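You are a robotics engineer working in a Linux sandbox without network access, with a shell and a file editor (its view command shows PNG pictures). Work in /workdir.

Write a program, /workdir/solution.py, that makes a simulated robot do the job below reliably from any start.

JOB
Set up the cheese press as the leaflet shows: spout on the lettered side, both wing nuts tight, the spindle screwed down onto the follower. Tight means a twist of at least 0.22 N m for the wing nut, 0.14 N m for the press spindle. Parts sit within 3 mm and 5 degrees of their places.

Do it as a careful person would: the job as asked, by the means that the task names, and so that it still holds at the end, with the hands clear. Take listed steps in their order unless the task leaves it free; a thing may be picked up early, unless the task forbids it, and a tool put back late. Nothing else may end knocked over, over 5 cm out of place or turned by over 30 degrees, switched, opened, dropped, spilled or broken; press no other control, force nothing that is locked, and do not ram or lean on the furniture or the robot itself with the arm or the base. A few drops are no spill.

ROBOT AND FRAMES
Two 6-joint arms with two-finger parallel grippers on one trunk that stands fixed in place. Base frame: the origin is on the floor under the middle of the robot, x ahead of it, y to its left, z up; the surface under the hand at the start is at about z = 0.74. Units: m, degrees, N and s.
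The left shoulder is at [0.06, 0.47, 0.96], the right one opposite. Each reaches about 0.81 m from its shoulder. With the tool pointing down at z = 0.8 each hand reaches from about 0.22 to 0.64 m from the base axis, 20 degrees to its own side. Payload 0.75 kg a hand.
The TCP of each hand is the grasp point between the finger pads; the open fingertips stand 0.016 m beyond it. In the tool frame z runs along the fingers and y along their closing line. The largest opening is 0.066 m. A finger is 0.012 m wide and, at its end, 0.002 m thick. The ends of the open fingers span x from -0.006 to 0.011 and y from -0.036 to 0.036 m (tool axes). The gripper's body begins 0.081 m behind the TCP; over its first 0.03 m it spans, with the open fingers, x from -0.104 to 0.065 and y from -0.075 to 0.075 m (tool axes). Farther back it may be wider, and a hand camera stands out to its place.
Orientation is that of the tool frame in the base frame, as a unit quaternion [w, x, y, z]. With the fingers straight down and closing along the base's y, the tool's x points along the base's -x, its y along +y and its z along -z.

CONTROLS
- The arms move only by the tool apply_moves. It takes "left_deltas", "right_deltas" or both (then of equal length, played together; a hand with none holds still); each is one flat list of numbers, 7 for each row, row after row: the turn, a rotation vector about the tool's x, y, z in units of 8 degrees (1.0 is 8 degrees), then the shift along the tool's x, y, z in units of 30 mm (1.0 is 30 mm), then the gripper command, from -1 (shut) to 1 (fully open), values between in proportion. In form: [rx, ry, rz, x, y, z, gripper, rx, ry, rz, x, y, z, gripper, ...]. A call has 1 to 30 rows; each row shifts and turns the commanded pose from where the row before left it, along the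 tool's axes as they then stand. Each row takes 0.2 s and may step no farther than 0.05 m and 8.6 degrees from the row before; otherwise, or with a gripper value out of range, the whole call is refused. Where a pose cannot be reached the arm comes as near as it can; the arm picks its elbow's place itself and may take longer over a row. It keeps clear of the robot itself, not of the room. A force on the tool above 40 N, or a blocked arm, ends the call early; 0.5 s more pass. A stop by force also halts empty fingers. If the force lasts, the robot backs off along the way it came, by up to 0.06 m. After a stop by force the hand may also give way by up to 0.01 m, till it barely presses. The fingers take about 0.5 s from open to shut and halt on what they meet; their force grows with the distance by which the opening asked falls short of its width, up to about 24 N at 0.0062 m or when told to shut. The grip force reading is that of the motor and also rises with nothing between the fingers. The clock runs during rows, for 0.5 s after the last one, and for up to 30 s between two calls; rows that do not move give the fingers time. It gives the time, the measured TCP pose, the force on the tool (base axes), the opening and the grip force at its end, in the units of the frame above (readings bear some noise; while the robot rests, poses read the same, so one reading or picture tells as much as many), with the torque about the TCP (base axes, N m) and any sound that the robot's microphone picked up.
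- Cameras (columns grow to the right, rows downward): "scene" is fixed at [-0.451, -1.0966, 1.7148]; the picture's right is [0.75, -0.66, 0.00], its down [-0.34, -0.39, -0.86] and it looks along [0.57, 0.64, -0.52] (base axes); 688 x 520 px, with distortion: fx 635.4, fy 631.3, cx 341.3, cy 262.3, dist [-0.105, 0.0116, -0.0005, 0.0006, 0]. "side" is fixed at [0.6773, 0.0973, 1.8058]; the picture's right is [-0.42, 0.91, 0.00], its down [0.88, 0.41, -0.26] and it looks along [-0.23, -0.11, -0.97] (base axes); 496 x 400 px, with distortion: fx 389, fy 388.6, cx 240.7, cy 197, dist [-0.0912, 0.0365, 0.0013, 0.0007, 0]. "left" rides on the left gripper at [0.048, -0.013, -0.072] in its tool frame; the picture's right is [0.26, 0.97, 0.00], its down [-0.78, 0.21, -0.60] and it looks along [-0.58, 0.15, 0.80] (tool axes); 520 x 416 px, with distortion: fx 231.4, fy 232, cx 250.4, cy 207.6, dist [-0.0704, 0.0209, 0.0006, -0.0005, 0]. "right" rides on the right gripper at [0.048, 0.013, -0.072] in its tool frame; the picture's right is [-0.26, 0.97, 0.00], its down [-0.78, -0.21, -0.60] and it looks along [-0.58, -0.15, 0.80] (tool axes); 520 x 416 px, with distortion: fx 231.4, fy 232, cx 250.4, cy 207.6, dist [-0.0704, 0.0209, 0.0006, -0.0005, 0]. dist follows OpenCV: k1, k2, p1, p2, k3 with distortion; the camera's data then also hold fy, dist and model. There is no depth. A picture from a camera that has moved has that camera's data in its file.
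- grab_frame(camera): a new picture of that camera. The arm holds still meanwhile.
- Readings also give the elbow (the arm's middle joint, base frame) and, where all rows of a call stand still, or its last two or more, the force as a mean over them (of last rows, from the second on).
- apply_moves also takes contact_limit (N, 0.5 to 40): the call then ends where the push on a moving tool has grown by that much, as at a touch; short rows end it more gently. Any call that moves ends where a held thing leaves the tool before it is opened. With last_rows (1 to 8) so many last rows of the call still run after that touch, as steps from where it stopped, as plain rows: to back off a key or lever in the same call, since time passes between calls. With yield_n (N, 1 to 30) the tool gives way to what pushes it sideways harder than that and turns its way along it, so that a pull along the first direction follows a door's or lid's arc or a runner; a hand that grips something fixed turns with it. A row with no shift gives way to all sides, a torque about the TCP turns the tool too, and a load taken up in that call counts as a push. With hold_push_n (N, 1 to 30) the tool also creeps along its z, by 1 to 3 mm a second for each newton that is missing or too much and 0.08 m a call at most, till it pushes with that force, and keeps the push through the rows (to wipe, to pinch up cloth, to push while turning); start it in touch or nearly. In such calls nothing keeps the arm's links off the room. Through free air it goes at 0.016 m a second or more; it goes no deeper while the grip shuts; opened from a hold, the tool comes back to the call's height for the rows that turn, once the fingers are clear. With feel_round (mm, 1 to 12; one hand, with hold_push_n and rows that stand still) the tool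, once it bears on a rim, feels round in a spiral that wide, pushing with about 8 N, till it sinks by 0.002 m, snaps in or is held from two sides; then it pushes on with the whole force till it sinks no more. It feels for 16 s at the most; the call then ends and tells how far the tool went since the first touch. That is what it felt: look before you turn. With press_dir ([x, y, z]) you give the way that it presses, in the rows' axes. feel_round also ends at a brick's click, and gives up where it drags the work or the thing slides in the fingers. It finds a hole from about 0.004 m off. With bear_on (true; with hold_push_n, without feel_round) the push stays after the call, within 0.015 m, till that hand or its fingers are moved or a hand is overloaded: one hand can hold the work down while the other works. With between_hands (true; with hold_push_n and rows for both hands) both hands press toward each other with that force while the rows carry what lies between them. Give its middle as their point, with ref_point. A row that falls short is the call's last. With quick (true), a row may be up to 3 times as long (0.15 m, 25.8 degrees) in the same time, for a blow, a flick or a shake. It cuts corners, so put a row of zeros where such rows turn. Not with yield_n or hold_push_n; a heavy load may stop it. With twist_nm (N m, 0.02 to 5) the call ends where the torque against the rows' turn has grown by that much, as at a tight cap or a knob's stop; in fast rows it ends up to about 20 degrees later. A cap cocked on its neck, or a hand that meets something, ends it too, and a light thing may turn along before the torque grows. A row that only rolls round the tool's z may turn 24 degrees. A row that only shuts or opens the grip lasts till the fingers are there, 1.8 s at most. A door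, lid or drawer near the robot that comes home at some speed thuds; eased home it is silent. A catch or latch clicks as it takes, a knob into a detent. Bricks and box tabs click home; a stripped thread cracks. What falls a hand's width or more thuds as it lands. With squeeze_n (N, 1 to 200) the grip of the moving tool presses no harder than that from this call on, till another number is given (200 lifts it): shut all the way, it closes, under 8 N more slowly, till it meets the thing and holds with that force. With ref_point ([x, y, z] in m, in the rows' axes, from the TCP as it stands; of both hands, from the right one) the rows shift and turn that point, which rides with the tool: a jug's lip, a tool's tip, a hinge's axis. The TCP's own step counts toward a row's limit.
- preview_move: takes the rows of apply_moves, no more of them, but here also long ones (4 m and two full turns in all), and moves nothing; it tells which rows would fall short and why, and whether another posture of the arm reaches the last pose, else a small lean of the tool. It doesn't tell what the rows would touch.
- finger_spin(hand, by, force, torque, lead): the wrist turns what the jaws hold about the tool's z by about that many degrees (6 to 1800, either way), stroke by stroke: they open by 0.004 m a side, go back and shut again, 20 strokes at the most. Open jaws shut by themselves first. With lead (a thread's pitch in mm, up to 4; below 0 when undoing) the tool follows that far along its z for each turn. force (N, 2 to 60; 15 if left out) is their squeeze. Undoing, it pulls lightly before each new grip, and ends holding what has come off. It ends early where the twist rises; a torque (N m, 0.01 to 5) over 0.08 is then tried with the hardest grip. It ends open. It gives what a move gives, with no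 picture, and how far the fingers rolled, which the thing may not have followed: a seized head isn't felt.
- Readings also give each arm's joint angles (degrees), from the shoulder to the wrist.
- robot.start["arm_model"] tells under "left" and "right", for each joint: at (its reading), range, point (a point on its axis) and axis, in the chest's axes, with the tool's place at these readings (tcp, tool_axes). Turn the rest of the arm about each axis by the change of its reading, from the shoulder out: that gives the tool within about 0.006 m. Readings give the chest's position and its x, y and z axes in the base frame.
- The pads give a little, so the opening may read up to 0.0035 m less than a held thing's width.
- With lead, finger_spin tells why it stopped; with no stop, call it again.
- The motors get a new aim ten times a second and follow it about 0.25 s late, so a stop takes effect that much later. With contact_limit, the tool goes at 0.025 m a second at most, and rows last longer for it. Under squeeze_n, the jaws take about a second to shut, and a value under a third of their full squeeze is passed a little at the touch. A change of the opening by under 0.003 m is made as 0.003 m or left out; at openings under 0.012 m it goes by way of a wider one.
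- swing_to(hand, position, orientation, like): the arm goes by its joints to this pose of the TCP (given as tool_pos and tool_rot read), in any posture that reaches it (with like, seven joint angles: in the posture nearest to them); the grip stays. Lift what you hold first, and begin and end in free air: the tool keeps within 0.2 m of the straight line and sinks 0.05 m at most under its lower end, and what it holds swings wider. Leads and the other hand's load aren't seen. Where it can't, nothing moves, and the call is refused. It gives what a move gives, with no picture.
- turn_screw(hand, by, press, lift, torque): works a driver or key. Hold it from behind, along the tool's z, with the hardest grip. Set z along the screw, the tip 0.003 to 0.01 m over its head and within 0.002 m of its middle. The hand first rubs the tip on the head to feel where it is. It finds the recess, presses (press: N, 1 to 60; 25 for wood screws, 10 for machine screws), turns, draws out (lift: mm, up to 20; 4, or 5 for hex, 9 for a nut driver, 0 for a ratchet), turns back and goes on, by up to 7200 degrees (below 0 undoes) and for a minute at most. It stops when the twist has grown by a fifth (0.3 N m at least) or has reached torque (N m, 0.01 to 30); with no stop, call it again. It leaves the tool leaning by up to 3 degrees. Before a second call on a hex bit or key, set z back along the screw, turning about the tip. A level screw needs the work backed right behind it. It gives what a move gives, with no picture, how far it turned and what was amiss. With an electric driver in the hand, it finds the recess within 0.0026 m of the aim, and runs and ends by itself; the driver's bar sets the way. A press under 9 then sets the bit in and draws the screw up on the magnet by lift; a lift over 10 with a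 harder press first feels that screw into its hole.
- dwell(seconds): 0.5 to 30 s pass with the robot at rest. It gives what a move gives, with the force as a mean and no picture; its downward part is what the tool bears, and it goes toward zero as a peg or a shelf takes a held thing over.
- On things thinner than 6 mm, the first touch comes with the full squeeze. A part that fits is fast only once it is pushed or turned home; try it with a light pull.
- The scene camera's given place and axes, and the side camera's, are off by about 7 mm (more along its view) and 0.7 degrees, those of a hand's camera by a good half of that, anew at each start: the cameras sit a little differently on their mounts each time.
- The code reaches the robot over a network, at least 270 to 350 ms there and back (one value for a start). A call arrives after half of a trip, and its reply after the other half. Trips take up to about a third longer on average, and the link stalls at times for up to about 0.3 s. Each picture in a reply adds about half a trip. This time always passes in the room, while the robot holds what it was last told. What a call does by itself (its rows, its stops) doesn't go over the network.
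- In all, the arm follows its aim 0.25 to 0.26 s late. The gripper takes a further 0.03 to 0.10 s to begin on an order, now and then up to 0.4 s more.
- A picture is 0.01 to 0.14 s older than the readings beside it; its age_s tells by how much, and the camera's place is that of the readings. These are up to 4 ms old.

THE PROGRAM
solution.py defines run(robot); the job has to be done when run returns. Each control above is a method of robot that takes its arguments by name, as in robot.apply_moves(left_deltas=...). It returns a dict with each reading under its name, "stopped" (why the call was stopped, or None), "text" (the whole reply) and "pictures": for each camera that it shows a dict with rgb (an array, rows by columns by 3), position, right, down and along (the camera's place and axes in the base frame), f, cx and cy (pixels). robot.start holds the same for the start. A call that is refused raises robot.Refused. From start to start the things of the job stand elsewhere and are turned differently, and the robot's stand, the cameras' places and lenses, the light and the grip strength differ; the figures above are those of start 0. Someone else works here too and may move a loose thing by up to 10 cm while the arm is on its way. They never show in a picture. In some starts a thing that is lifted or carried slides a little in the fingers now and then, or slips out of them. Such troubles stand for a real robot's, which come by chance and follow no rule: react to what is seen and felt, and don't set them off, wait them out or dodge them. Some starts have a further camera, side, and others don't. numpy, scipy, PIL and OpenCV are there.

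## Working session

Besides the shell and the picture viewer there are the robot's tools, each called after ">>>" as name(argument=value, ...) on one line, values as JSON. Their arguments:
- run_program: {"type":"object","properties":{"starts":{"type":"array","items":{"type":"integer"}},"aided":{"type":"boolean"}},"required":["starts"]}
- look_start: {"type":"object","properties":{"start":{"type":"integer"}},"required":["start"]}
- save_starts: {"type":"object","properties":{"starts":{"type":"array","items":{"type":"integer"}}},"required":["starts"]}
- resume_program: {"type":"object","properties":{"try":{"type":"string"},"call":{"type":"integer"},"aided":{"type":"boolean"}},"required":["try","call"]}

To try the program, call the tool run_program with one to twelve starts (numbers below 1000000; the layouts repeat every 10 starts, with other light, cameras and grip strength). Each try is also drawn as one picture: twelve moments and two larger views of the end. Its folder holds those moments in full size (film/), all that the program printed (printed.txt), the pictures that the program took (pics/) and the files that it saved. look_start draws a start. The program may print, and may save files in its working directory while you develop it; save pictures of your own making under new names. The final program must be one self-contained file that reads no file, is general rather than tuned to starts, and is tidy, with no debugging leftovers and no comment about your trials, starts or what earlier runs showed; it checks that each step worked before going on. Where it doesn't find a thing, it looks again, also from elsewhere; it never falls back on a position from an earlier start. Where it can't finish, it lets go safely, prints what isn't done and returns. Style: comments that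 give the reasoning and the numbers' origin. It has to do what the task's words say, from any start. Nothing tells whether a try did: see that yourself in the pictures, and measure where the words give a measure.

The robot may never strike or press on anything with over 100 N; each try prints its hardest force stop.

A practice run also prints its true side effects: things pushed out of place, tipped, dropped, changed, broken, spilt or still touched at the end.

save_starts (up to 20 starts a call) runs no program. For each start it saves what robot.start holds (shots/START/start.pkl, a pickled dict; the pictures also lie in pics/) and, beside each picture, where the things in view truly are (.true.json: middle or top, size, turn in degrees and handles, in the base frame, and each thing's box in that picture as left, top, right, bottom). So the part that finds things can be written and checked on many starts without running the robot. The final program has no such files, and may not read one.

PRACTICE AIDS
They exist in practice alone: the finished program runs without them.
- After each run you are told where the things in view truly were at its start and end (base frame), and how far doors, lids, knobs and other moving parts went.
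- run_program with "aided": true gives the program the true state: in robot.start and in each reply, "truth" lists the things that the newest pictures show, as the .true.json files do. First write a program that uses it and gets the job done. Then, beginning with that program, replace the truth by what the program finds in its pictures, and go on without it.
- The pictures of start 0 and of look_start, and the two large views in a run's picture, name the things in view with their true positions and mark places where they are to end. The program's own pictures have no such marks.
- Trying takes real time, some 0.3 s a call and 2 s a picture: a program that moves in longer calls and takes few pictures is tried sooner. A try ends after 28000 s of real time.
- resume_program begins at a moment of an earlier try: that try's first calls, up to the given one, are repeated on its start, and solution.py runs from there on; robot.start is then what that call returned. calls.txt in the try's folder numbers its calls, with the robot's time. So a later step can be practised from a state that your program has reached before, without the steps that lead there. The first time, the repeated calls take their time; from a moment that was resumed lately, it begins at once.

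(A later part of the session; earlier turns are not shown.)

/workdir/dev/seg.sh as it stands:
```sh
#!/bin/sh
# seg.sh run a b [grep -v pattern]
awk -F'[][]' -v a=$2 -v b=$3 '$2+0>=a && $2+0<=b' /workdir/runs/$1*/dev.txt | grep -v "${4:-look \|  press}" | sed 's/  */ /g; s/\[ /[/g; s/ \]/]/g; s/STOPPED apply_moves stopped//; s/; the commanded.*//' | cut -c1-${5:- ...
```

```bash
cd /workdir; for k in 60 61 62 64 66 67 68 65; do echo -n "$k: "; awk '/CHECKPOINT tubes/{on=1} /CHECKPOINT bar/{exit} on&&/pressed/{go=1;printf "|P "} on&&go&&/  press/{gsub(/[][]/," "); if(n++<22) printf "%s,%s,%s/%s(%s) ",$3,$4,$5,$9,$11} on&&/seated/{printf "S ";exit}' runs/025_start$k/dev.txt | cut -c1-520; echo; done; sh dev/seg.sh 025_start69 465 492 "look " 110 | head -30
```

```text
60: |P -1.,0.6,9.2/12.6(0) -1.,0.6,9.1/17.5(0) |P -0.4,0.1,9.4/13.7(0) -0.4,-0.1,9.4/16.7(0) |P -0.4,0.2,8.9/13.(0) -0.4,0.,8.9/12.8(0) -0.5,-0.1,8.8/16.1(0) |P -2.1,-0.6,1.6/0.1(0) -1.8,-0.,-3.5/1.6(0) |P -2.7,-0.3,24.6/2.3(0) -2.1,-0.6,18.6/12.7(0) -1.9,-0.6,18.6/17.9(0) -1.4,-0.,18.2/14.2(1) -1.8,-0.,17.5/15.4(2) -1.9,-0.4,16.9/19.3(3) -1.1,-0.3,16.6/15.6(4) -0.8,0.5,15.9/14.6(5) -1.3,0.1,15./18.3(6) -1.,-0.3,14.8/19.1(7) -0.7,-0.,14.3/15.5(8) -1.7,2.3,20.9/2.2(0) -1.5,2.6,20.9/17.2(0) S 

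61: |P -0.1,0.1,26.1/0.8(0) -0.3,-0.1,17.2/1.9(0) -0.2,-0.2,7.5/2.(0) 0.,-0.2,-1.7/8.4(0) S 

62: |P 0.3,0.,8.5/12.3(0) 0.3,0.,8.6/18.1(0) |P 0.3,0.,8.3/14.(0) 0.3,-0.,8.3/16.1(0) |P -0.8,-1.5,-1.4/1.5(0) |P -1.3,-1.3,24.4/0.5(0) -1.,-0.6,17./1.5(0) -1.1,-0.6,11.5/1.6(0) -1.1,-0.6,6.6/1.4(0) -1.2,-1.,0.6/2.1(0) -1.2,-1.1,-1.7/1.5(0) S 

64: |P 0.1,0.3,29.7/2.4(0) -0.7,-0.1,18.9/2.9(0) -0.4,0.2,11.5/1.5(0) -0.5,0.3,2.5/1.4(0) -0.4,0.2,-0.9/11.3(0) S 

66: |P -0.4,0.3,26.4/0.1(0) 0.1,0.7,19.5/0.8(0) -0.,0.6,13./1.4(0) -0.2,0.5,4.7/1.2(0) -0.4,0.4,-1.5/2.6(0) S 

67: |P -1.4,2.,29.1/1.6(0) -0.9,2.,21.9/1.6(0) -0.4,0.4,15.1/0.6(0) -0.2,0.3,9.1/1.4(0) -0.3,0.2,2.9/1.8(0) -0.4,0.2,-0.2/2.6(0) S 

68: |P -1.1,-0.2,24.8/0.3(0) -0.4,0.5,16.3/1.(0) -0.8,0.7,9.3/1.5(0) -1.2,0.,0.2/1.3(0) S 

65: |P -0.9,-1.5,26.4/0.3(0) 0.5,-0.4,21.3/1.8(0) 0.7,-0.4,18.1/10.(0) 0.8,-0.3,18.1/14.9(0) 0.9,-0.3,18./12.5(1) 1.,-0.3,17.9/17.9(1) 0.3,0.2,17.5/17.6(2) -0.2,-0.1,17.1/19.6(3) 1.,-0.2,17./16.3(4) 0.8,0.4,16.2/15.1(5) -0.2,0.6,16.2/20.2(6) 0.3,0.1,15.8/19.4(7) 1.,0.2,15.6/15.(8) 0.2,0.8,20.1/16.4(0) 0.1,0.6,20.2/19.5(0) 0.1,0.6,20.2/24.(0) 0.1,0.5,20.2/27.6(0) 0.1,0.4,20.2/30.6(0) 1.1,0.3,20.1/24.4(1) 1.2,0.4,20.1/27.2(1) 1.3,0.2,20.1/39.2(1) 0.5,0.8,19.7/-1.(2) S 

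[465] press [1.4 0.3 -1.] 0 [4.8 3.5 10.] 0.019 0
[467] at tube 195.9 [4.8 3.5 10.] 0.019 TRUE [0.42, -0.128] z196-321 yaw-127 tilt0
[467] pressed [0.8 0.7 -9.8] [0.4 -0.3 -0.4]
[468] press [1.5 -0.2 96.1] 0 [3.8 2.6 11.5] 0.019 0
[469] press [1.4 -0.1 91.3] 2.5 [4.3 3.3 10.5] 0.019 0
[470] press [-0. -0.7 86.9] 4.1 [3.5 1.3 10.8] 0.019 0
[471] press [-0.1 -0.7 81.9] 5.9 [1. -0.5 15.7] 0.0188 0
[472] press [-0.2 -0.9 81.7] 7.3 [1.4 0.9 22.5] 0.0188 0
[473] press [-0.2 -0.9 81.7] 11.4 [-1.3 -1.5 25.] 0.0188 0
[474] press [-0.1 -0.9 81.6] 15.6 [5.3 2.3 33.8] 0.0188 0
[475] press [0.7 -0.3 81.6] 15.6 [-5.8 -6.4 23.5] 0.0188 1
[476] press [0.8 -0.3 81.5] 19.8 [-1.2 -4. 30.8] 0.0188 1
[477]  in row 3 (right hand): the force on the tool passed its limit at 40 N (the readings are from after the 
[477] press [-0.6 1. 81.8] 19.8 [-4.4 -4.6 -3.6] 0.0188 2
[479] at tube 179.8 [-4.4 -4.6 -3.6] 0.0188 TRUE [0.417, -0.127] z179-305 yaw-123 tilt3
[485] at tube 180.6 [2.1 2.1 1.3] 0.0658 TRUE [0.417, -0.127] z179-305 yaw-123 tilt3
```

```bash
cd /workdir; sh dev/seg.sh 025_start64 612 640 "xxx" 130 | head -30; sh dev/seg.sh 025_start60 925 951 "  press" 130 | tail -18;  sh dev/seg.sh 025_start62 868 928 "look \|  press" 130 | head -24; sh dev/seg.sh 025_start62 1136 1157 "  press" 130 | tail -12
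```

```text
[612] look 222 left bas92 boa94 cro98 tra77 mol87 tub77 was93
[612] at washer 180.3 [-1.6 -3.9 -1.8] 0.0658 TRUE [0.279, 0.026] z179-184 yaw-31 tilt0
[612] seated washer [-0.4 -0.8 1.2] [1.2 0.5 -135.3] TRUE [0.279, 0.026] z179-184 yaw-31 tilt0
[612] t 1188.6
[612] CHECKPOINT washers call 612
[617] look 223 right bas100 boa69 spi38 nut50 nut90
[617] TAKE nut right lean 10 [27.0797 27.7302 115.8258 18.0851 33.8668 -63.9877]
[619] look 224 right bas93 boa86 tra73 mol76 tub84 nut84
[622] look 225 right bas95 boa81 tra93 tub100 nut89
[627] look 226 right boa88 spi21 nut86
[627] took 0.0138 [-0.1 0.2 -0.6] [-0.5 3.8 0.]
[628]  in row 9 (right hand): the held thing left the tool
[628] TROUBLE the nut slipped out of the fingers 
[634] look 227 right boa99 nut83 nut33
[636] look 228 right boa99 nut79 nut86
[638] look 229 right boa94 nut80 nut87
[639] TROUBLE no grasp for the nut 
[926] look 379 right bas70 cro98 tra71 tub83 was95 was96 tip71 nut72
[927] look 380 left bas79 boa97 cro86 tra88 mol82 tub79 tub91 fol81 was100 nut77
[927] at nut 207.6 [-0.7 1.8 1.6] 0.0444 TRUE [0.277, 0.008] z207-231 yaw105 tilt1
[927] peck [-0.7 3.1 0.2] [0.1 0.3 -0.1]
[929] look 381 right bas67 cro93 tra69 tub79 was95 was98 tip74 nut74
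[930] look 382 left bas85 boa94 cro87 tra85 mol82 tub75 tub95 fol88 was100 nut88
[930] at nut 207.5 [0. 0.9 2.2] 0.0444 TRUE [0.278, 0.007] z207-231 yaw105 tilt1
[930] peck [-0.1 2.2 0.1] [-0.1 0.6 0.]
[932] look 383 right bas71 cro99 tra72 tub91 was95 was98 tip77 nut73
[933] look 384 left bas83 boa97 cro87 tra85 mol84 tub75 tub91 fol79 was100 nut91
[933] at nut 208.0 [1.4 0.8 1.6] 0.0444 TRUE [0.279, 0.006] z208-231 yaw105 tilt1
[933] peck [0.5 1.3 0.5] [0.1 0.2 -0.1]
[934]  in row 4 (right hand): the held thing left the tool
[934] TROUBLE the nut slipped out of the fingers 
[941] look 385 left bas86 boa93 cro85 tra92 mol90 tub80 tub100 fol80 was67 tip47
[943] look 386 left bas81 boa88 tra95 mol67 tub98 nut76
[948] look 387 right bas86 cro96 tra80 mol92 tub96 tub96 fol85 nut85
[950] TROUBLE no grasp for the nut 
[870] TAKE nut right lean 10 [-4.0167 38.1577 93.7323 10.7852 40.5511 -24.1562]
[880] took 0.0137 [1.4 0.3 2.] [1.5 7.3 1.8]
[883] down [2.4 -0.9 0.9] [-0.1 -0.5 0.2] [-1.7 -1. 14.3] TRUE [0.499, -0.52] z0-18 yaw-133 tilt90
[889] found 89 [0.511 -0.5276 0.7503] TRUE [0.499, -0.521] z0-17 yaw-133 tilt90
[889] TAKE nut right lean 15 [-14.3855 33.911 103.3359 26.5602 37.8191 -73.3366]
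[899] took 0.0139 [-0. 0.1 -0.4] [0.6 4.8 2.1]
[902] down [0.3 -0. 0.1] [0.4 -0.1 -0.] [-2.8 -0.1 8.7] TRUE [0.496, -0.52] z-1-18 yaw-118 tilt90
[908] found 90 [0.51 -0.5251 0.7505] TRUE [0.497, -0.52] z0-17 yaw-118 tilt90
[908] TAKE nut right lean 15 [-15.0118 35.2438 100.5042 26.6752 43.282 -88.428]
[918] took 0.0139 [0.6 0.7 -0.4] [0.3 1.2 0.8]
[921] down [-0.6 1.8 -0.5] [0.5 0. 0.1] [1.1 -0.3 5.7] TRUE [0.476, -0.558] z0-18 yaw-120 tilt90
[927] found 89 [0.4891 -0.5634 0.7499] TRUE [0.476, -0.558] z0-17 yaw-120 tilt90
[927] TROUBLE no grasp takes the nut to its place 
[1136] look 379 left bas98 boa93 cro87 tra94 mol75 tub84 was89 nut74
[1136] at nut 183.5 [-1. -3.6 -1.3] 0.0659 TRUE [0.282, 0.024] z183-206 yaw122 tilt0
[1136] t 2400.0
[1136] CHECKPOINT nuts call 1136
[1141] look 380 right bas88 boa85 spi48
[1143] look 381 right boa94 spi49
[1145] look 382 right bas96 boa93 tra89 spi40
[1154] look 383 right boa95 spi48
[1156] TROUBLE no grasp for the spindle 
```

```bash
cd /workdir; wc -l src/*.py; cat src/k_press.py
```

```text
   130 src/a_geometry.py
   273 src/b_shapes.py
   272 src/c_view.py
   256 src/d_hand.py
   174 src/e_find.py
    99 src/f_scene.py
   280 src/f_sight.py
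   101 src/g_skills.py
   104 src/h_drag.py
    67 src/i_parts.py
   173 src/j_job.py
   297 src/k_press.py
    86 src/l_run.py
  2312 total
# ---------------------------------------------------------------- assembling

# The parts that stand loosely in the base's middle: the turns that they may have, the heights over the table at which
# they sit and at which they meet what centres them, and the part below. The follower lies on the curd.
Layer = namedtuple('Layer', 'yaws height mouth below')
STACK = {'tray': Layer(YAWS[:1], BASE_TOP, 0.048, None), 'mold': Layer(YAWS, 0.0385, 0.0555, 'tray'),
         'follower': Layer(YAWS, 0.097, 0.1235, 'mold')}
TUBE_TOP = BASE_TOP + TUBE_LENGTH
BAR_TOP = TUBE_TOP + BAR_HEIGHT
WASHER_TOP = BAR_TOP + WASHER_HEIGHT
# A hole finds its rod from 1.3 mm off. Where a part looks centred and does not go on, these aims are tried next.
STRAIGHT = np.zeros(6)
SEARCH = [STRAIGHT] + [np.r_[place(turn(Z, angle), radius * X), 0, 0, 0]
                       for radius, step in ((0.0013, 72), (0.0024, 45)) for angle in range(0, 360, step)]
FINGERTIPS = shift(PAD_X, 0, TIP)
# How far from its middle a part has something that has to be turned rightly: the bar's holes, the tray's spout.
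SPANS = {'crossbar': ROD_X, 'tray': 0.03}
# The N with which a part is started into its seat, and with which it is taken down. A tube is a push fit of up to
# 21 N from its very end; the small parts would shift in the fingers if they were pushed hard against a rod's tip.
PUSHES = {'follower': (3, 5), 'tube': (32, 32), 'crossbar': (8, 8), 'washer': (3, 8), 'nut': (3, 4), 'spindle': (3, 4)}
# The heights at which a threaded part enters, is let go and is seated; its grips; and the torque to be read, which
# is the task's and 0.13 N m or more for the wrist's friction and doubt.
Screw = namedtuple('Screw', 'mouth end seat turns torque')
NUT = Screw(ROD_TOP, 0.195, WASHER_TOP, NUT_TURNS, 0.36)
SPINDLE = Screw(BAR_TOP, 0.155, STACK['follower'].height + 0.045, SPINDLE_TURNS, 0.27)
# A stroke is half a turn and the 45 degrees by which the fingers lead the wings, or five flats of the knob. It ends
# at a wrist roll that leaves 55 degrees for tightening.
STROKE, STROKE_END = 225, 105
# How far over their grip the fingers clear a part that is not yet screwed down.
SCREW_HOVER = 0.034


class Landing:
    """Brings a held thing down over its seat again and again, and learns by how much the arm has to aim off."""

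    def __init__(self, job, hand, seat, mouth, depth, distance=0.15):
        """The seat is a function that gives the pose at a height. The hand will go so deep below the mouth, and the
        other camera watches from that distance."""
        self.job, self.hand, self.thing, self.seat = job, hand, hand.held, seat
        self.span, self.allowance, self.gain = SPANS.get(self.thing.name, 0), np.zeros(6), 1
        job.travel(hand, self.tool(mouth + 0.022))
        job.look(hand, self.thing)
        job.watch(hand, seat(mouth)[:3, 3], distance, [self.tool(mouth + h) for h in np.linspace(0.04, -depth, 4)])
        job.look(hand.partner, self.thing)
        hand.move(self.tool(mouth + 0.012))
        job.observe(hand, self.thing)
        self.ways = hand.ways()

    def tool(self, height, twist=STRAIGHT):
        return nudged(self.seat(height), twist) @ inv(self.thing.local)

    def centre(self, height, within, aim=STRAIGHT, press=0.0, tries=8):
        """Dabs down to that height, pressing so much deeper, till the thing is so near the aim.

        The motors' readings tell how the arm misses; the pictures then correct where seat and thing are."""
        def miss():
            return twist_between(nudged(self.seat(height), aim), self.thing.pose) * [1, 1, not press, 0, 0, self.span > 0]

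        for _ in range(tries):
            self.hand.dab(self.tool(height - press, aim + self.allowance), self.ways, 0.008 + press)
            self.allowance, self.gain = self.allowance - self.gain * miss(), 0.5
            self.job.observe(self.hand, self.thing)
            say('peck', err(self.seat(height), self.thing.pose))
            if norm(miss()[:2]) + self.span * abs(miss()[5]) < within and miss()[2] > -0.0015:
                break

    def enter(self, mouth):
        """Centres the thing just over the mouth and starts it in. The crossbar is in when its higher hole is."""
        for aim in SEARCH:
            self.centre(mouth + 0.002, 0.0009, aim)
            self.hand.press(self.tool(mouth - 0.009, aim), PUSHES[self.thing.name][0])
            self.job.observe(self.hand, self.thing)
            say('pressed', err(self.seat(mouth), self.thing.pose))
            if self.job.height(self.thing) + self.span * abs(self.thing.pose[2, 0]) < mouth - 0.005:
                return
            self.hand.relax()
        raise Trouble(f'the {self.thing.name} does not go into its place')


class Assembler(Mover):
    """Puts the parts on the base."""

    def seat(self, rod, height):
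        """The pose at this height over the table on one rod (0 or 1), or midway between both (None).

        It goes by the rods' tips, which the pictures show together with the part."""
        tips = np.array([tip.pose[:3, 3] for tip in self.tips])
        pose = self.base.pose @ turn(Z, heading((tips[1] - tips[0]) @ self.base.pose[:3, :3]))
        pose[:3, 3] = tips.mean(0) if rod is None else tips[rod]
        return pose @ shift(0, 0, height - ROD_TOP)

    def height(self, thing):
        return (inv(self.seat(None, 0)) @ thing.pose)[2, 3]

    def observe(self, hand, thing):
        self.look(hand, thing)
        self.look(hand.partner, thing)
        say('  at', thing.name, round(1000 * self.height(thing), 1), hand.force, hand.gap, true(self, thing))

    def fetch(self, thing, seat, yaws, rise):
        """Picks the thing up so that it can be lowered by so much to the seat; returns by which yaw it is to be turned."""
        hand = self.hand_for(thing)
        for left in reversed(range(4)):
            if choice := self.choose(hand, thing, [seat @ yaw for yaw in yaws], rise, direct=True):
                self.take(hand, thing, choice[0])
                return inv(seat) @ choice[1]
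            if left:
                self.rearrange(thing)
        raise Trouble(f'no grasp takes the {thing.name} to its place')

    def misfit(self, thing):
        """How far a part of the stack is off its place, as a share of what the task allows."""
        local, layer = inv(self.base.pose) @ thing.pose, STACK[thing.name]
        miss = twist_between(shift(0, 0, layer.height), local)
        askew = max(angle_between(local[:3, 2], Z), abs(np.degrees(miss[5])) * (len(layer.yaws) == 1))
        say('seated', thing.name, err(shift(0, 0, layer.height), local), true(self, thing))
        # Little of the follower shows in the mold, but once it is in there, the wall holds it within 1.3 mm.
        return max(norm(miss[:2]) / 0.003, miss[2] / 0.004, askew / 5) / (3 if thing.name == 'follower' else 1)

    def lower(self, thing, below):
        """The left hand takes a part of the stack and lowers it onto what is below."""
        hand, (yaws, height, mouth, _) = self.left, STACK[thing.name]
        yaw = self.fetch(thing, self.base.pose @ shift(0, 0, height), yaws, mouth - height + 0.025)
        if thing.name == 'follower':
            # It goes where the mold is, and straight down: dabbing in there would push the mold aside.
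            landing = Landing(self, hand, lambda level: self.base.pose @ shift(*below[0].local[:2, 3], level) @ yaw, mouth, 0.03, 0.2)
            landing.enter(mouth)
            hand.press(landing.tool(height), PUSHES[thing.name][1], 0.002)
        else:
            landing = Landing(self, hand, lambda level: self.base.pose @ shift(0, 0, level) @ yaw, mouth, 0.03, 0.2)
            landing.centre(mouth + 0.002, 0.0012, tries=5)
            landing.centre(height, 0.0008, press=0.002, tries=6)
        self.release(hand, self.base)
        for part in below:
            self.belief.fade(part, 1, spread([1, 1, 0], [0, 0, 1]))
        self.observe(hand, thing)

    def set_in(self, thing):
        """Sets a part of the stack in; if that pushes the one below off its place, both are done again.

        At first they have to be well within what the task allows, which leaves some room for the measurement."""
        below = self.named(STACK[thing.name].below)
        for share in (0.7, 0.85, 1):
            if any(self.misfit(part) > share for part in below):
                if thing.parent:
                    self.rearrange(thing)
                self.set_in(*below)
            self.lower(thing, below)
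            if max(map(self.misfit, [thing, *below])) < share:
                return
        raise Trouble(f'the {thing.name} does not come to sit in its place')

    def insert(self, thing, rod, mouth, end):
        """The right hand starts a thing into its seat, takes it down towards the end and lets go."""
        hand = self.right
        yaw = self.fetch(thing, self.seat(rod, end), YAWS[::12 if thing.name == 'crossbar' else 1], mouth - end + 0.026)
        landing = Landing(self, hand, lambda level: self.seat(rod, level) @ yaw, mouth, mouth - end)
        landing.enter(mouth)
        # From here on the thing cannot fall off, whatever happens to the grip.
        with contextlib.suppress(Trouble):
            hand.press(landing.tool(end), PUSHES[thing.name][1], pivot=self.seat(rod, mouth - 0.025)[:3, 3])
            self.observe(hand, thing)
        self.release(hand, self.base, mouth - self.height(thing) + 0.026)

    def push_home(self, thing, rod, height, top):
        """Pushes with the fingertips on the thing's top, beside its hole, till it sits at that height."""
        hand, start = self.right, self.height(thing)

        def tool(way, level):
            return raised(way, level + top) @ inv(FINGERTIPS)

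        way = min([self.seat(rod, 0) @ pointing(azimuth, lean) for azimuth in AZIMUTHS for lean in (0, 5, 10, 15)],
                  key=lambda way: angle_between(way[:3, 2], -Z) / 15 + norm(twist_between(way, hand.pose)[3:])
                  + sum(strain(hand.side, tool(way, level)) for level in (start + 0.012, height)))
        self.travel(hand, tool(way, start + 0.012))
        hand.grip(0.014 if thing.name == 'tube' else 0.017)
        self.look(hand, thing)
        hand.settle(tool(way, start + 0.006), 0.0015)
        hand.dab(tool(way, start), hand.ways(), 0.006)
        left = hand.press(tool(way, height), 32, 0.005, self.seat(rod, start + top - 0.025)[:3, 3])
        hand.relax()
        self.attach(thing, self.base, spread([1, 1, 2], 1), raised(thing.pose, height + max(left, 0) - start))
        hand.lift(max(0.02, ROD_TOP + 0.01 - top - self.height(thing)))
        hand.grip(FULL_GAP)
        self.observe(hand, thing)

    def slip_on(self, thing, rod, height, top):
        """Puts a tube, the crossbar or a washer on its rod or rods, where it is to sit at that height.

        The palm has to stop short of the rod's tip, and what fits loosely may still jam; the fingertips do the rest."""
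        if thing.parent is not self.base or self.height(thing) + SPANS.get(thing.name, 0) * abs(thing.pose[2, 0]) > ROD_TOP - 0.003:
            self.insert(thing, rod, ROD_TOP, ROD_TOP + 0.015 - top if thing.name == 'tube' else height + 0.002)
            self.belief.fade(thing, 1, spread([0, 0, 4], 0))
            self.observe(self.right, thing)
        if self.height(thing) > height + 0.0012:
            self.push_home(thing, rod, height, top)
        miss = twist_between(self.seat(rod, height), thing.pose)
        say('seated', thing.name, err(self.seat(rod, height), thing.pose), true(self, thing))
        if norm(miss[:2]) > 0.004 or miss[2] > 0.0025:
            raise Trouble(f'the {thing.name} sits {1000 * norm(miss[:3]):.1f} mm off')

    def locate(self, thing, rod, screw):
        """Sees from above how high a nut or the spindle sits on its axis and how it is turned. False if it is not there."""
        view = self.look(self.right, self.base)

        def quality(pose):
            self.attach(thing, self.base, spread([0.4, 0.4, 2.5], [1, 1, 8]), pose)
            return view.fit(thing.shape, pose, self.belief.relative(thing, view.camera)[1], self.blockers(thing, view)).quality

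        poses = [self.seat(rod, height) @ yaw for height in np.arange(screw.seat, screw.end + 0.004, 0.005)
                 for yaw in YAWS[:len(YAWS) // len(screw.turns)]]
        quality(max(poses, key=quality))
        self.measure(view, thing)
        say('located', view.fits.get(thing), err(self.seat(rod, screw.seat), thing.pose), true(self, thing))
        return view.fits.get(thing, 0) > thing.shape.trust

    def straddle(self, thing, rod, screw):
        """Brings the open fingers down round a nut or the spindle, with the wrist in the middle of a stroke."""
        hand = self.right

        def tool(height):
            seat = self.seat(rod, screw.seat + height)
            tools = [seat @ turn(Z, heading((inv(seat) @ thing.pose)[:3, 0])) @ each.local for each in screw.turns]
            return min(tools, key=lambda tool: 360 if hand.aim(tool) is None else abs(hand.aim(tool)[5] + 20))

        self.withdraw(self.left)
        for _ in range(3):
            self.travel(hand, tool(SCREW_HOVER))
            if self.locate(thing, rod, screw):
                hand.move(tool(SCREW_HOVER))
                hand.move(tool(0.012))
                self.look(hand)
                hand.settle(tool(0), 0.001)
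                return
            self.find(hand, self.base)
        thing.lost = True
        self.attach(thing, None, NUDGED, raised(thing.pose, TABLE - thing.pose[2, 3]))
        raise Trouble(f'the {thing.name} is not on its thread')

    def recentre(self, thing, rod, screw):
        """Between strokes, sees where the thread's axis is and brings the open fingers back onto it."""
        hand, grip = self.right, screw.turns[0].local
        yaw = turn(Z, heading((inv(self.seat(rod, 0)) @ hand.pose @ inv(grip))[:3, 0]))
        self.attach(thing, self.base, spread([0.4, 0.4, 1.5], [1, 1, 8]), self.seat(rod, self.height(thing)) @ yaw)
        view = self.look(hand, self.base)
        say('recentre', view.fits.get(thing), round(1000 * self.height(thing), 1), err(self.seat(rod, screw.seat) @ yaw @ grip, hand.pose), true(self, thing))
        hand.settle(self.seat(rod, screw.seat) @ yaw @ grip, 0.0013, tries=3)

    def tighten(self, torque):
        """Rolls on in steps of up to 0.1 N m till the wrist holds that torque.

        False if its range ends first, or if the hand is pushed off the axis: the base would be dragged round."""
        hand, start = self.right, self.right.pose
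        while hand.torque < torque and hand.command[5] < JOINT_HIGH[5] - 8 and norm((hand.pose - start)[:3, 3]) < 0.004:
            hand.roll(hand.command[5] + 2.5, 2.5)
            say('step', hand.angles[5].round(1), hand.force, round(hand.torque, 2), hand.gap, err(start, hand.pose)[:18])
        return hand.torque >= torque

    def screw_down(self, thing, rod, screw):
        """Turns stroke by stroke till the twist rises, and then tightens.

        A stop comes 0.25 s late, so the way forward is slow. The pads are long enough to stay at one height."""
        hand, grasp = self.right, screw.turns[0]
        for _ in range(25):
            hand.grip(grasp.width)
            if hand.gap > grasp.width + 0.006:
                raise Trouble(f'the fingers closed to only {hand.gap * 1000:.1f} mm on the {thing.name}')
            stopped = hand.roll(STROKE_END, 6, twist_nm=0.1)
            say('stroke', hand.angles[5].round(1), hand.force, round(hand.torque, 2), hand.gap, err(thing.pose, hand.pose)[:18])
            tight = (stopped or hand.torque > 0.12) and self.tighten(screw.torque)
            hand.grip(grasp.opening)
            if tight:
                return
            # Both parts are the same after half a turn, so a stroke that ended early is taken up from there.
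            hand.roll(wrapped(hand.command[5] - STROKE + 60, 180) - 60, 24)
            self.recentre(thing, rod, screw)
        raise Trouble(f'the {thing.name} turns without getting tight')

    def screw_on(self, thing, rod, screw):
        """Turns a nut or the spindle upright, lets it down onto its thread and screws it tight."""
        hand = self.right
        if thing.parent is not self.base:
            self.withdraw(self.left)
            self.find(hand, thing)
            self.insert(thing, rod, screw.mouth, screw.end)
        self.straddle(thing, rod, screw)
        self.screw_down(thing, rod, screw)
        hand.lift(SCREW_HOVER)
        hand.grip(FULL_GAP)
        self.locate(thing, rod, screw)
        self.watch(hand, thing.pose[:3, 3], 0.15, [hand.pose])
        self.belief.fade(thing, 1, spread([0, 0, 2], 0))
        self.observe(hand, thing)
        if self.height(thing) > screw.seat + 0.005:
            raise Trouble(f'the {thing.name} is stuck {1000 * (self.height(thing) - screw.seat):.0f} mm too high')
```

```bash
cd /workdir; cat src/j_job.py src/l_run.py
```

```text
# ------------------------------------------------------- moving things on the table

# The part of the table that the base is to be brought to.
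WORKPLACE = grid(np.arange(0.2, 0.49, 0.02), np.arange(-0.33, 0.2, 0.02))

# The tilts at which a fallen thing may be let go, the best first. From these it drops onto its foot; from the last
# one, a crossbar that lay upside down drops onto its side.
RIGHTING = {'tube': (0,), 'mold': (0, 30), 'follower': (0, 30, 55), 'tray': (30, 60), 'crossbar': (30, 45, 115)}
# The hand that sets each part in its place is the right one, but for these.
LEFT_PARTS = 'tray', 'mold', 'follower'


class Mover(Worker):
    """Gets things to where the arms can work with them."""

    def free_spots(self, hands, thing, poses):
        """The thing, turned as in these poses, at the places on the table near one hand or both that have most room."""
        others = [other for other in self.things if other is not thing]
        near = cKDTree(np.vstack([ground_points(others), *[WORKPLACE] * (len(hands) == 1)]))
        places = grid(np.arange(0.26, 0.55, 0.02), np.arange(-0.64, 0.53, 0.02))
        for hand in hands:
            reach = norm(places - SHOULDER[hand.side][:2], axis=1)
            places = places[(reach > 0.32) & (reach < (0.48 if len(hands) == 1 else 0.57))]
        spots = []
        for pose in poses:
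            skin = place(pose, thing.shape.skin)
            pose = shift(*-place(pose, thing.shape.middle)[:2], TABLE - skin[:, 2].min()) @ pose
            outlines = places[:, None] + place(pose, thing.shape.skin[::len(skin) // 30])[:, :2]
            rooms = np.min([near.query(outlines)[0], outlines[..., 0] - PLATFORM_EDGE, 0.7 - abs(outlines[..., 1])], (0, 2))
            rooms = np.minimum(rooms, 0.1) - 0.03 * norm(places - thing.pose[:2, 3], axis=1)
            spots += [(rooms[k], shift(*places[k], 0) @ pose) for k in np.argsort(-rooms)[:9:4]]
        most = max(room for room, _ in spots)
        return [pose for room, pose in spots if room > most - 0.025]

    def put_down(self, hand, target):
        """Lowers the held thing till it or a fingertip meets the table, and lets go."""
        thing = hand.held
        self.travel(hand, raised(target, HOVER) @ inv(thing.local))
        self.look(hand, thing)
        tool = target @ inv(thing.local)
        lowest = place(tool, fingers_shape(round(hand.grasp.opening, 3)).skin)[:, 2].min()
        hand.move(raised(tool, max(0, TABLE - lowest) - 0.002), 0.005, touching=True)
        say('down', err(target, thing.pose), hand.force, true(self, thing))
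        self.release(hand)
        self.find(hand, thing)
        say('found', round(angle_between(thing.pose[:3, 2], Z)), thing.pose[:3, 3], true(self, thing))

    def hand_for(self, thing):
        return self.left if thing.name in LEFT_PARTS else self.right

    def better_places(self, hands, thing):
        """Yields lists of places for the thing: upright if it lies, and else with its foot pointing away from the arm."""
        for tilt in RIGHTING.get(thing.name, ()) * bool(lies(thing)):
            spots = self.free_spots(hands, thing, [yaw @ turn(X, sign * tilt) for sign in SIGNS for yaw in YAWS[::2]])
            # The steeper the tilt, the more room the lower finger needs.
            yield [raised(spot, 0.0001 * tilt) for spot in spots]
        # A nut is laid on its side with level wings, however it lay.
        rests = [turn(X, 90), turn(X, -90)] if thing.name == 'nut' and lies(thing) else [thing.pose]
        spots, shoulder = self.free_spots(hands, thing, [yaw @ rest for rest in rests for yaw in YAWS]), SHOULDER[hands[-1].side]
        # What lies far off can only be taken with a lean, so it may have to be fetched first and turned afterwards.
        for limit in (50, 110, 180) if lies(thing) else (180,):
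            yield [spot for spot in spots if abs(wrapped(heading(-spot[:3, 2]) - heading(spot[:3, 3] - shoulder))) <= limit]

    def carry(self, hands, thing):
        """The first of the hands moves the thing to a better place for all of them. False if no grasp serves."""
        for spots in self.better_places(hands, thing):
            if choice := self.choose(hands[0], thing, spots):
                self.take(hands[0], thing, choice[0])
                self.put_down(hands[0], choice[1])
                return True
        return False

    def rearrange(self, thing):
        """Lays a thing down beside the arm that will need it; if need be, the other one passes it over."""
        hand = self.hand_for(thing)
        if not (self.carry([hand], thing) or self.carry([hand.partner, hand], thing) and self.carry([hand], thing)):
            raise Trouble(f'no grasp for the {thing.name}')

    def rods(self):
        return place(self.base.pose, np.outer(SIGNS, ROD_X * X))[:, :2]

    def base_at(self, rods):
        return shift(*rods.mean(0), self.base.local[2, 3]) @ turn(Z, heading(rods[1] - rods[0]))

    def pull(self, index, way, ignore=()):
        """The hand and its poses for pulling that rod along the way, or None.

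        The rod creeps out of the pads as it turns between them, unless the pull is along their closing line."""
        base, start = self.base, self.base.local
        poses = [start] + [self.base_at(rods) for rods in way]
        hitch = np.array([SIGNS[index] * ROD_X, 0, 0.095])
        course = heading(way[-1, index] - way[0, index])
        turned = wrapped(heading(poses[-1][:2, 0]) - heading(start[:2, 0]))

        def crowding(hand, tools):
            room = np.inf
            for k in (0, 10, 5):
                base.local, angles = poses[k], hand.aim(tools[k])
                others = self.obstacles(hand, ignore, other_hand=False)
                room = min(room, 0 if angles is None else self.room_at(hand, angles, others, 0.05))
                if room < 0.003:
                    break
            base.local = start
            return 2 * np.exp(-room / 0.01) if room > 0.003 else np.inf

        options = []
        for hand, azimuth, lean, swing in itertools.product(self.hands, AZIMUTHS, (35, 45, 55), range(-60, 61, 20)):
            azimuths = azimuth + np.linspace(0, swing, len(poses))
            if max(strain(hand.side, shift(place(poses[k], hitch)) @ pointing(azimuths[k], lean)) for k in (0, -1)) < np.inf:
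                tools = [shift(place(pose, hitch)) @ pointing(a, lean) @ shift(0, 0, 0.004) for pose, a in zip(poses, azimuths)]
                creep = np.mean(np.cos(np.radians(azimuths - course)) ** 2) + abs(swing - turned) / 120
                options.append((max(strain(hand.side, tool) for tool in tools[::2]) + 0.6 * creep,
                                functools.partial(crowding, hand, tools), (hand, tools)))
        return cheapest(options)

    def drag(self, index, way):
        """Pulls the base by one rod, and follows it in the pictures till it is there or the rod is about to be lost."""
        base, (hand, tools) = self.base, self.pull(index, way)
        self.withdraw(hand.partner)
        grasp = Grasp(inv(base.pose) @ tools[0], 2 * ROD_RADIUS, 0.05, 0)
        self.reach(hand, base, grasp)
        hand.grip(0)
        stride = int(np.clip(0.04 / norm(twist_between(*tools[:2])[:3]), 1, 5))
        for tool in tools[stride:-1:stride] + tools[-1:] * 2:
            before = hand.pose
            stopped = hand.move(tool, touching=True)
            step = (hand.pose - before)[None, :2, 3]
            base.local = self.base_at(list(dragged(self.rods()[None], np.array([index]), [step / 5] * 5))[-1][0])
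            self.belief.fade(base, 1, spread([80, 80, 0], [0, 0, 60]) * (norm(step) + 0.01) * (3 if stopped else 1))
            guess = base.pose
            self.look(hand, base)
            creep = norm(self.rods()[index] - (hand.pose @ shift(0, 0, -0.004))[:2, 3])
            say('drag', err(tool, hand.pose), 'corr', err(guess, base.pose), 'creep', round(creep * 1000, 1), hand.gap, hand.force)
            if stopped or not 0.003 < hand.gap < 0.011 or creep > 0.008:
                break
        hand.relax()
        hand.grip(FULL_GAP)
        self.belief.fade(base, 1, spread([2, 2, 0], [0, 0, 1]))
        hand.move(raised(hand.pose, HOVER) @ shift(0, 0, -0.03))
        self.look(hand, base)

    def plan(self, too_far, kinds):
        """Pulls for the base as if these kinds of things were gone: a cost, the pulls, and what has to go first.

        Putting a thing aside has to gain 7 mm."""
        loose = [thing for thing in self.things if not thing.parent and thing is not self.base]
        gone = [thing for thing in loose if thing.name in kinds]
        laden = any(thing.parent is self.base for thing in self.things)
        pulls = plan_drags(self.rods(), ground_points([thing for thing in loose if thing not in gone]), too_far, laden,
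                           functools.partial(self.pull, ignore=gone))
        swept = np.vstack([self.rods()[None], *[way for _, way in pulls]])
        in_the_way = [thing for thing in gone if pulls and base_room(swept, ground_points([thing]), False).min() < 0.02]
        if pulls and not self.pull(*pulls[0], ignore=in_the_way):
            in_the_way = gone
        say('plan', kinds, too_far(swept[-1:]), [(int(k), way[-1].mean(0).round(3)) for k, way in pulls], [t.name for t in in_the_way])
        return too_far(swept[-1:])[0] + 0.007 * sum(thing.name in LEFT_PARTS for thing in in_the_way), pulls, in_the_way

    def bring_near(self, too_far):
        """Drags the base to where the arms reach it, planning anew after each pull."""
        crossbar = self.named('crossbar')[0]
        if norm((crossbar.pose[:3, 3] - SHOULDER['right'])[:2]) > 0.5:
            self.rearrange(crossbar)
        for _ in range(16):
            _, pulls, in_the_way = min((self.plan(too_far, kinds) for kinds in (['crossbar'], ['crossbar', *LEFT_PARTS])),
                                       key=lambda plan: plan[0])
            if not pulls:
                return
            if in_the_way:
                self.rearrange(in_the_way[0])
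            else:
                self.drag(*pulls[0])


# --------------------------------------------------------------------- the job

# A scene that is not as it should be can also leave a search or a fit with nothing to work on.
FAULTS = Trouble, ArithmeticError, LookupError, TypeError, ValueError, cv2.error


class Job(Assembler):
    def let_go(self, hand):
        """Empties the hand: it lays down what it holds, or opens and rises from what it touches."""
        thing = hand.held
        if thing and not thing.lost:
            hand.relax()
            hand.lift(0.02)
            spots = self.free_spots([hand], thing, [yaw @ thing.picked_at for yaw in YAWS[::2]])
            self.put_down(hand, min(spots, key=lambda spot: sum(strain(hand.side, raised(spot, height) @ inv(thing.local))
                                                                for height in (0, HOVER))))
        elif thing:
            hand.held = None
            self.attach(thing, None, NUDGED, raised(thing.pose, TABLE - thing.pose[2, 3]))
        if hand.gap < 0.06:
            hand.relax()
            hand.grip(hand.gap + 0.016)
            hand.lift(0.03)
            hand.grip(FULL_GAP)

    def insist(self, step, *arguments):
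        """Tries a step up to five times, each time with empty hands and after finding what has got lost."""
        for left in reversed(range(5)):
            try:
                for hand in self.hands:
                    self.let_go(hand)
                for thing in self.things:
                    if thing.lost:
                        self.find(self.nearest_hands(thing)[0], thing)
                return step(*arguments)
            except FAULTS as trouble:
                say('TROUBLE', trouble, '' if isinstance(trouble, Trouble) else traceback.format_exc())
                if not left:
                    raise

    def bring_nearer(self):
        """A laden base is only dragged if it has to be, since the tray creeps on it."""
        if too_far_from_right(self.rods()[None])[0] > UPRIGHT_LIMIT - UPRIGHT_REACH:
            self.bring_near(too_far_from_right)

    def steps(self):
        """The leaflet's steps: what is done, how, the kind of part that is needed, and further arguments."""
        yield 'find the parts', self.survey, None
        yield 'read the lettering', self.read_lettering, None
        yield 'bring the base within reach', self.bring_near, None, too_far_from_both
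        for kind in STACK:
            yield f'set the {kind} in', self.set_in, kind
        yield 'bring the rods within reach', self.bring_nearer, None
        for rod in (0, 1):
            yield f'put tube {rod + 1} on', self.slip_on, 'tube', rod, BASE_TOP, TUBE_LENGTH
        yield 'put the crossbar on', self.slip_on, 'crossbar', None, TUBE_TOP, BAR_HEIGHT
        for rod in (0, 1):
            yield f'put washer {rod + 1} on', self.slip_on, 'washer', rod, BAR_TOP, WASHER_HEIGHT
        for rod in (0, 1):
            yield f'screw wing nut {rod + 1} tight', self.screw_on, 'nut', rod, NUT
        yield 'screw the spindle down', self.screw_on, 'spindle', None, SPINDLE

    def do(self, step, kind, *arguments):
        """Of two like parts, the nearer one comes first."""
        spare = [thing for thing in self.named(kind) if not thing.parent]
        spare.sort(key=lambda thing: norm(thing.pose[:3, 3] - SHOULDER['right']))
        self.insist(step, *spare[:1], *arguments)

    def clear_away(self):
        for action, hand in itertools.product((self.let_go, self.withdraw), self.hands):
            with contextlib.suppress(*FAULTS):
                action(hand)


def run(robot):
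    job = Job(robot)
    steps = list(job.steps())
    try:
        while steps:
            job.do(*steps[0][1:])
            steps.pop(0)
        print('The cheese press is set up.')
    except FAULTS as trouble:
        print(f'Stopped, since {trouble}. Not done: ' + '; '.join(step[0] for step in steps) + '.')
    finally:
        job.clear_away()
```

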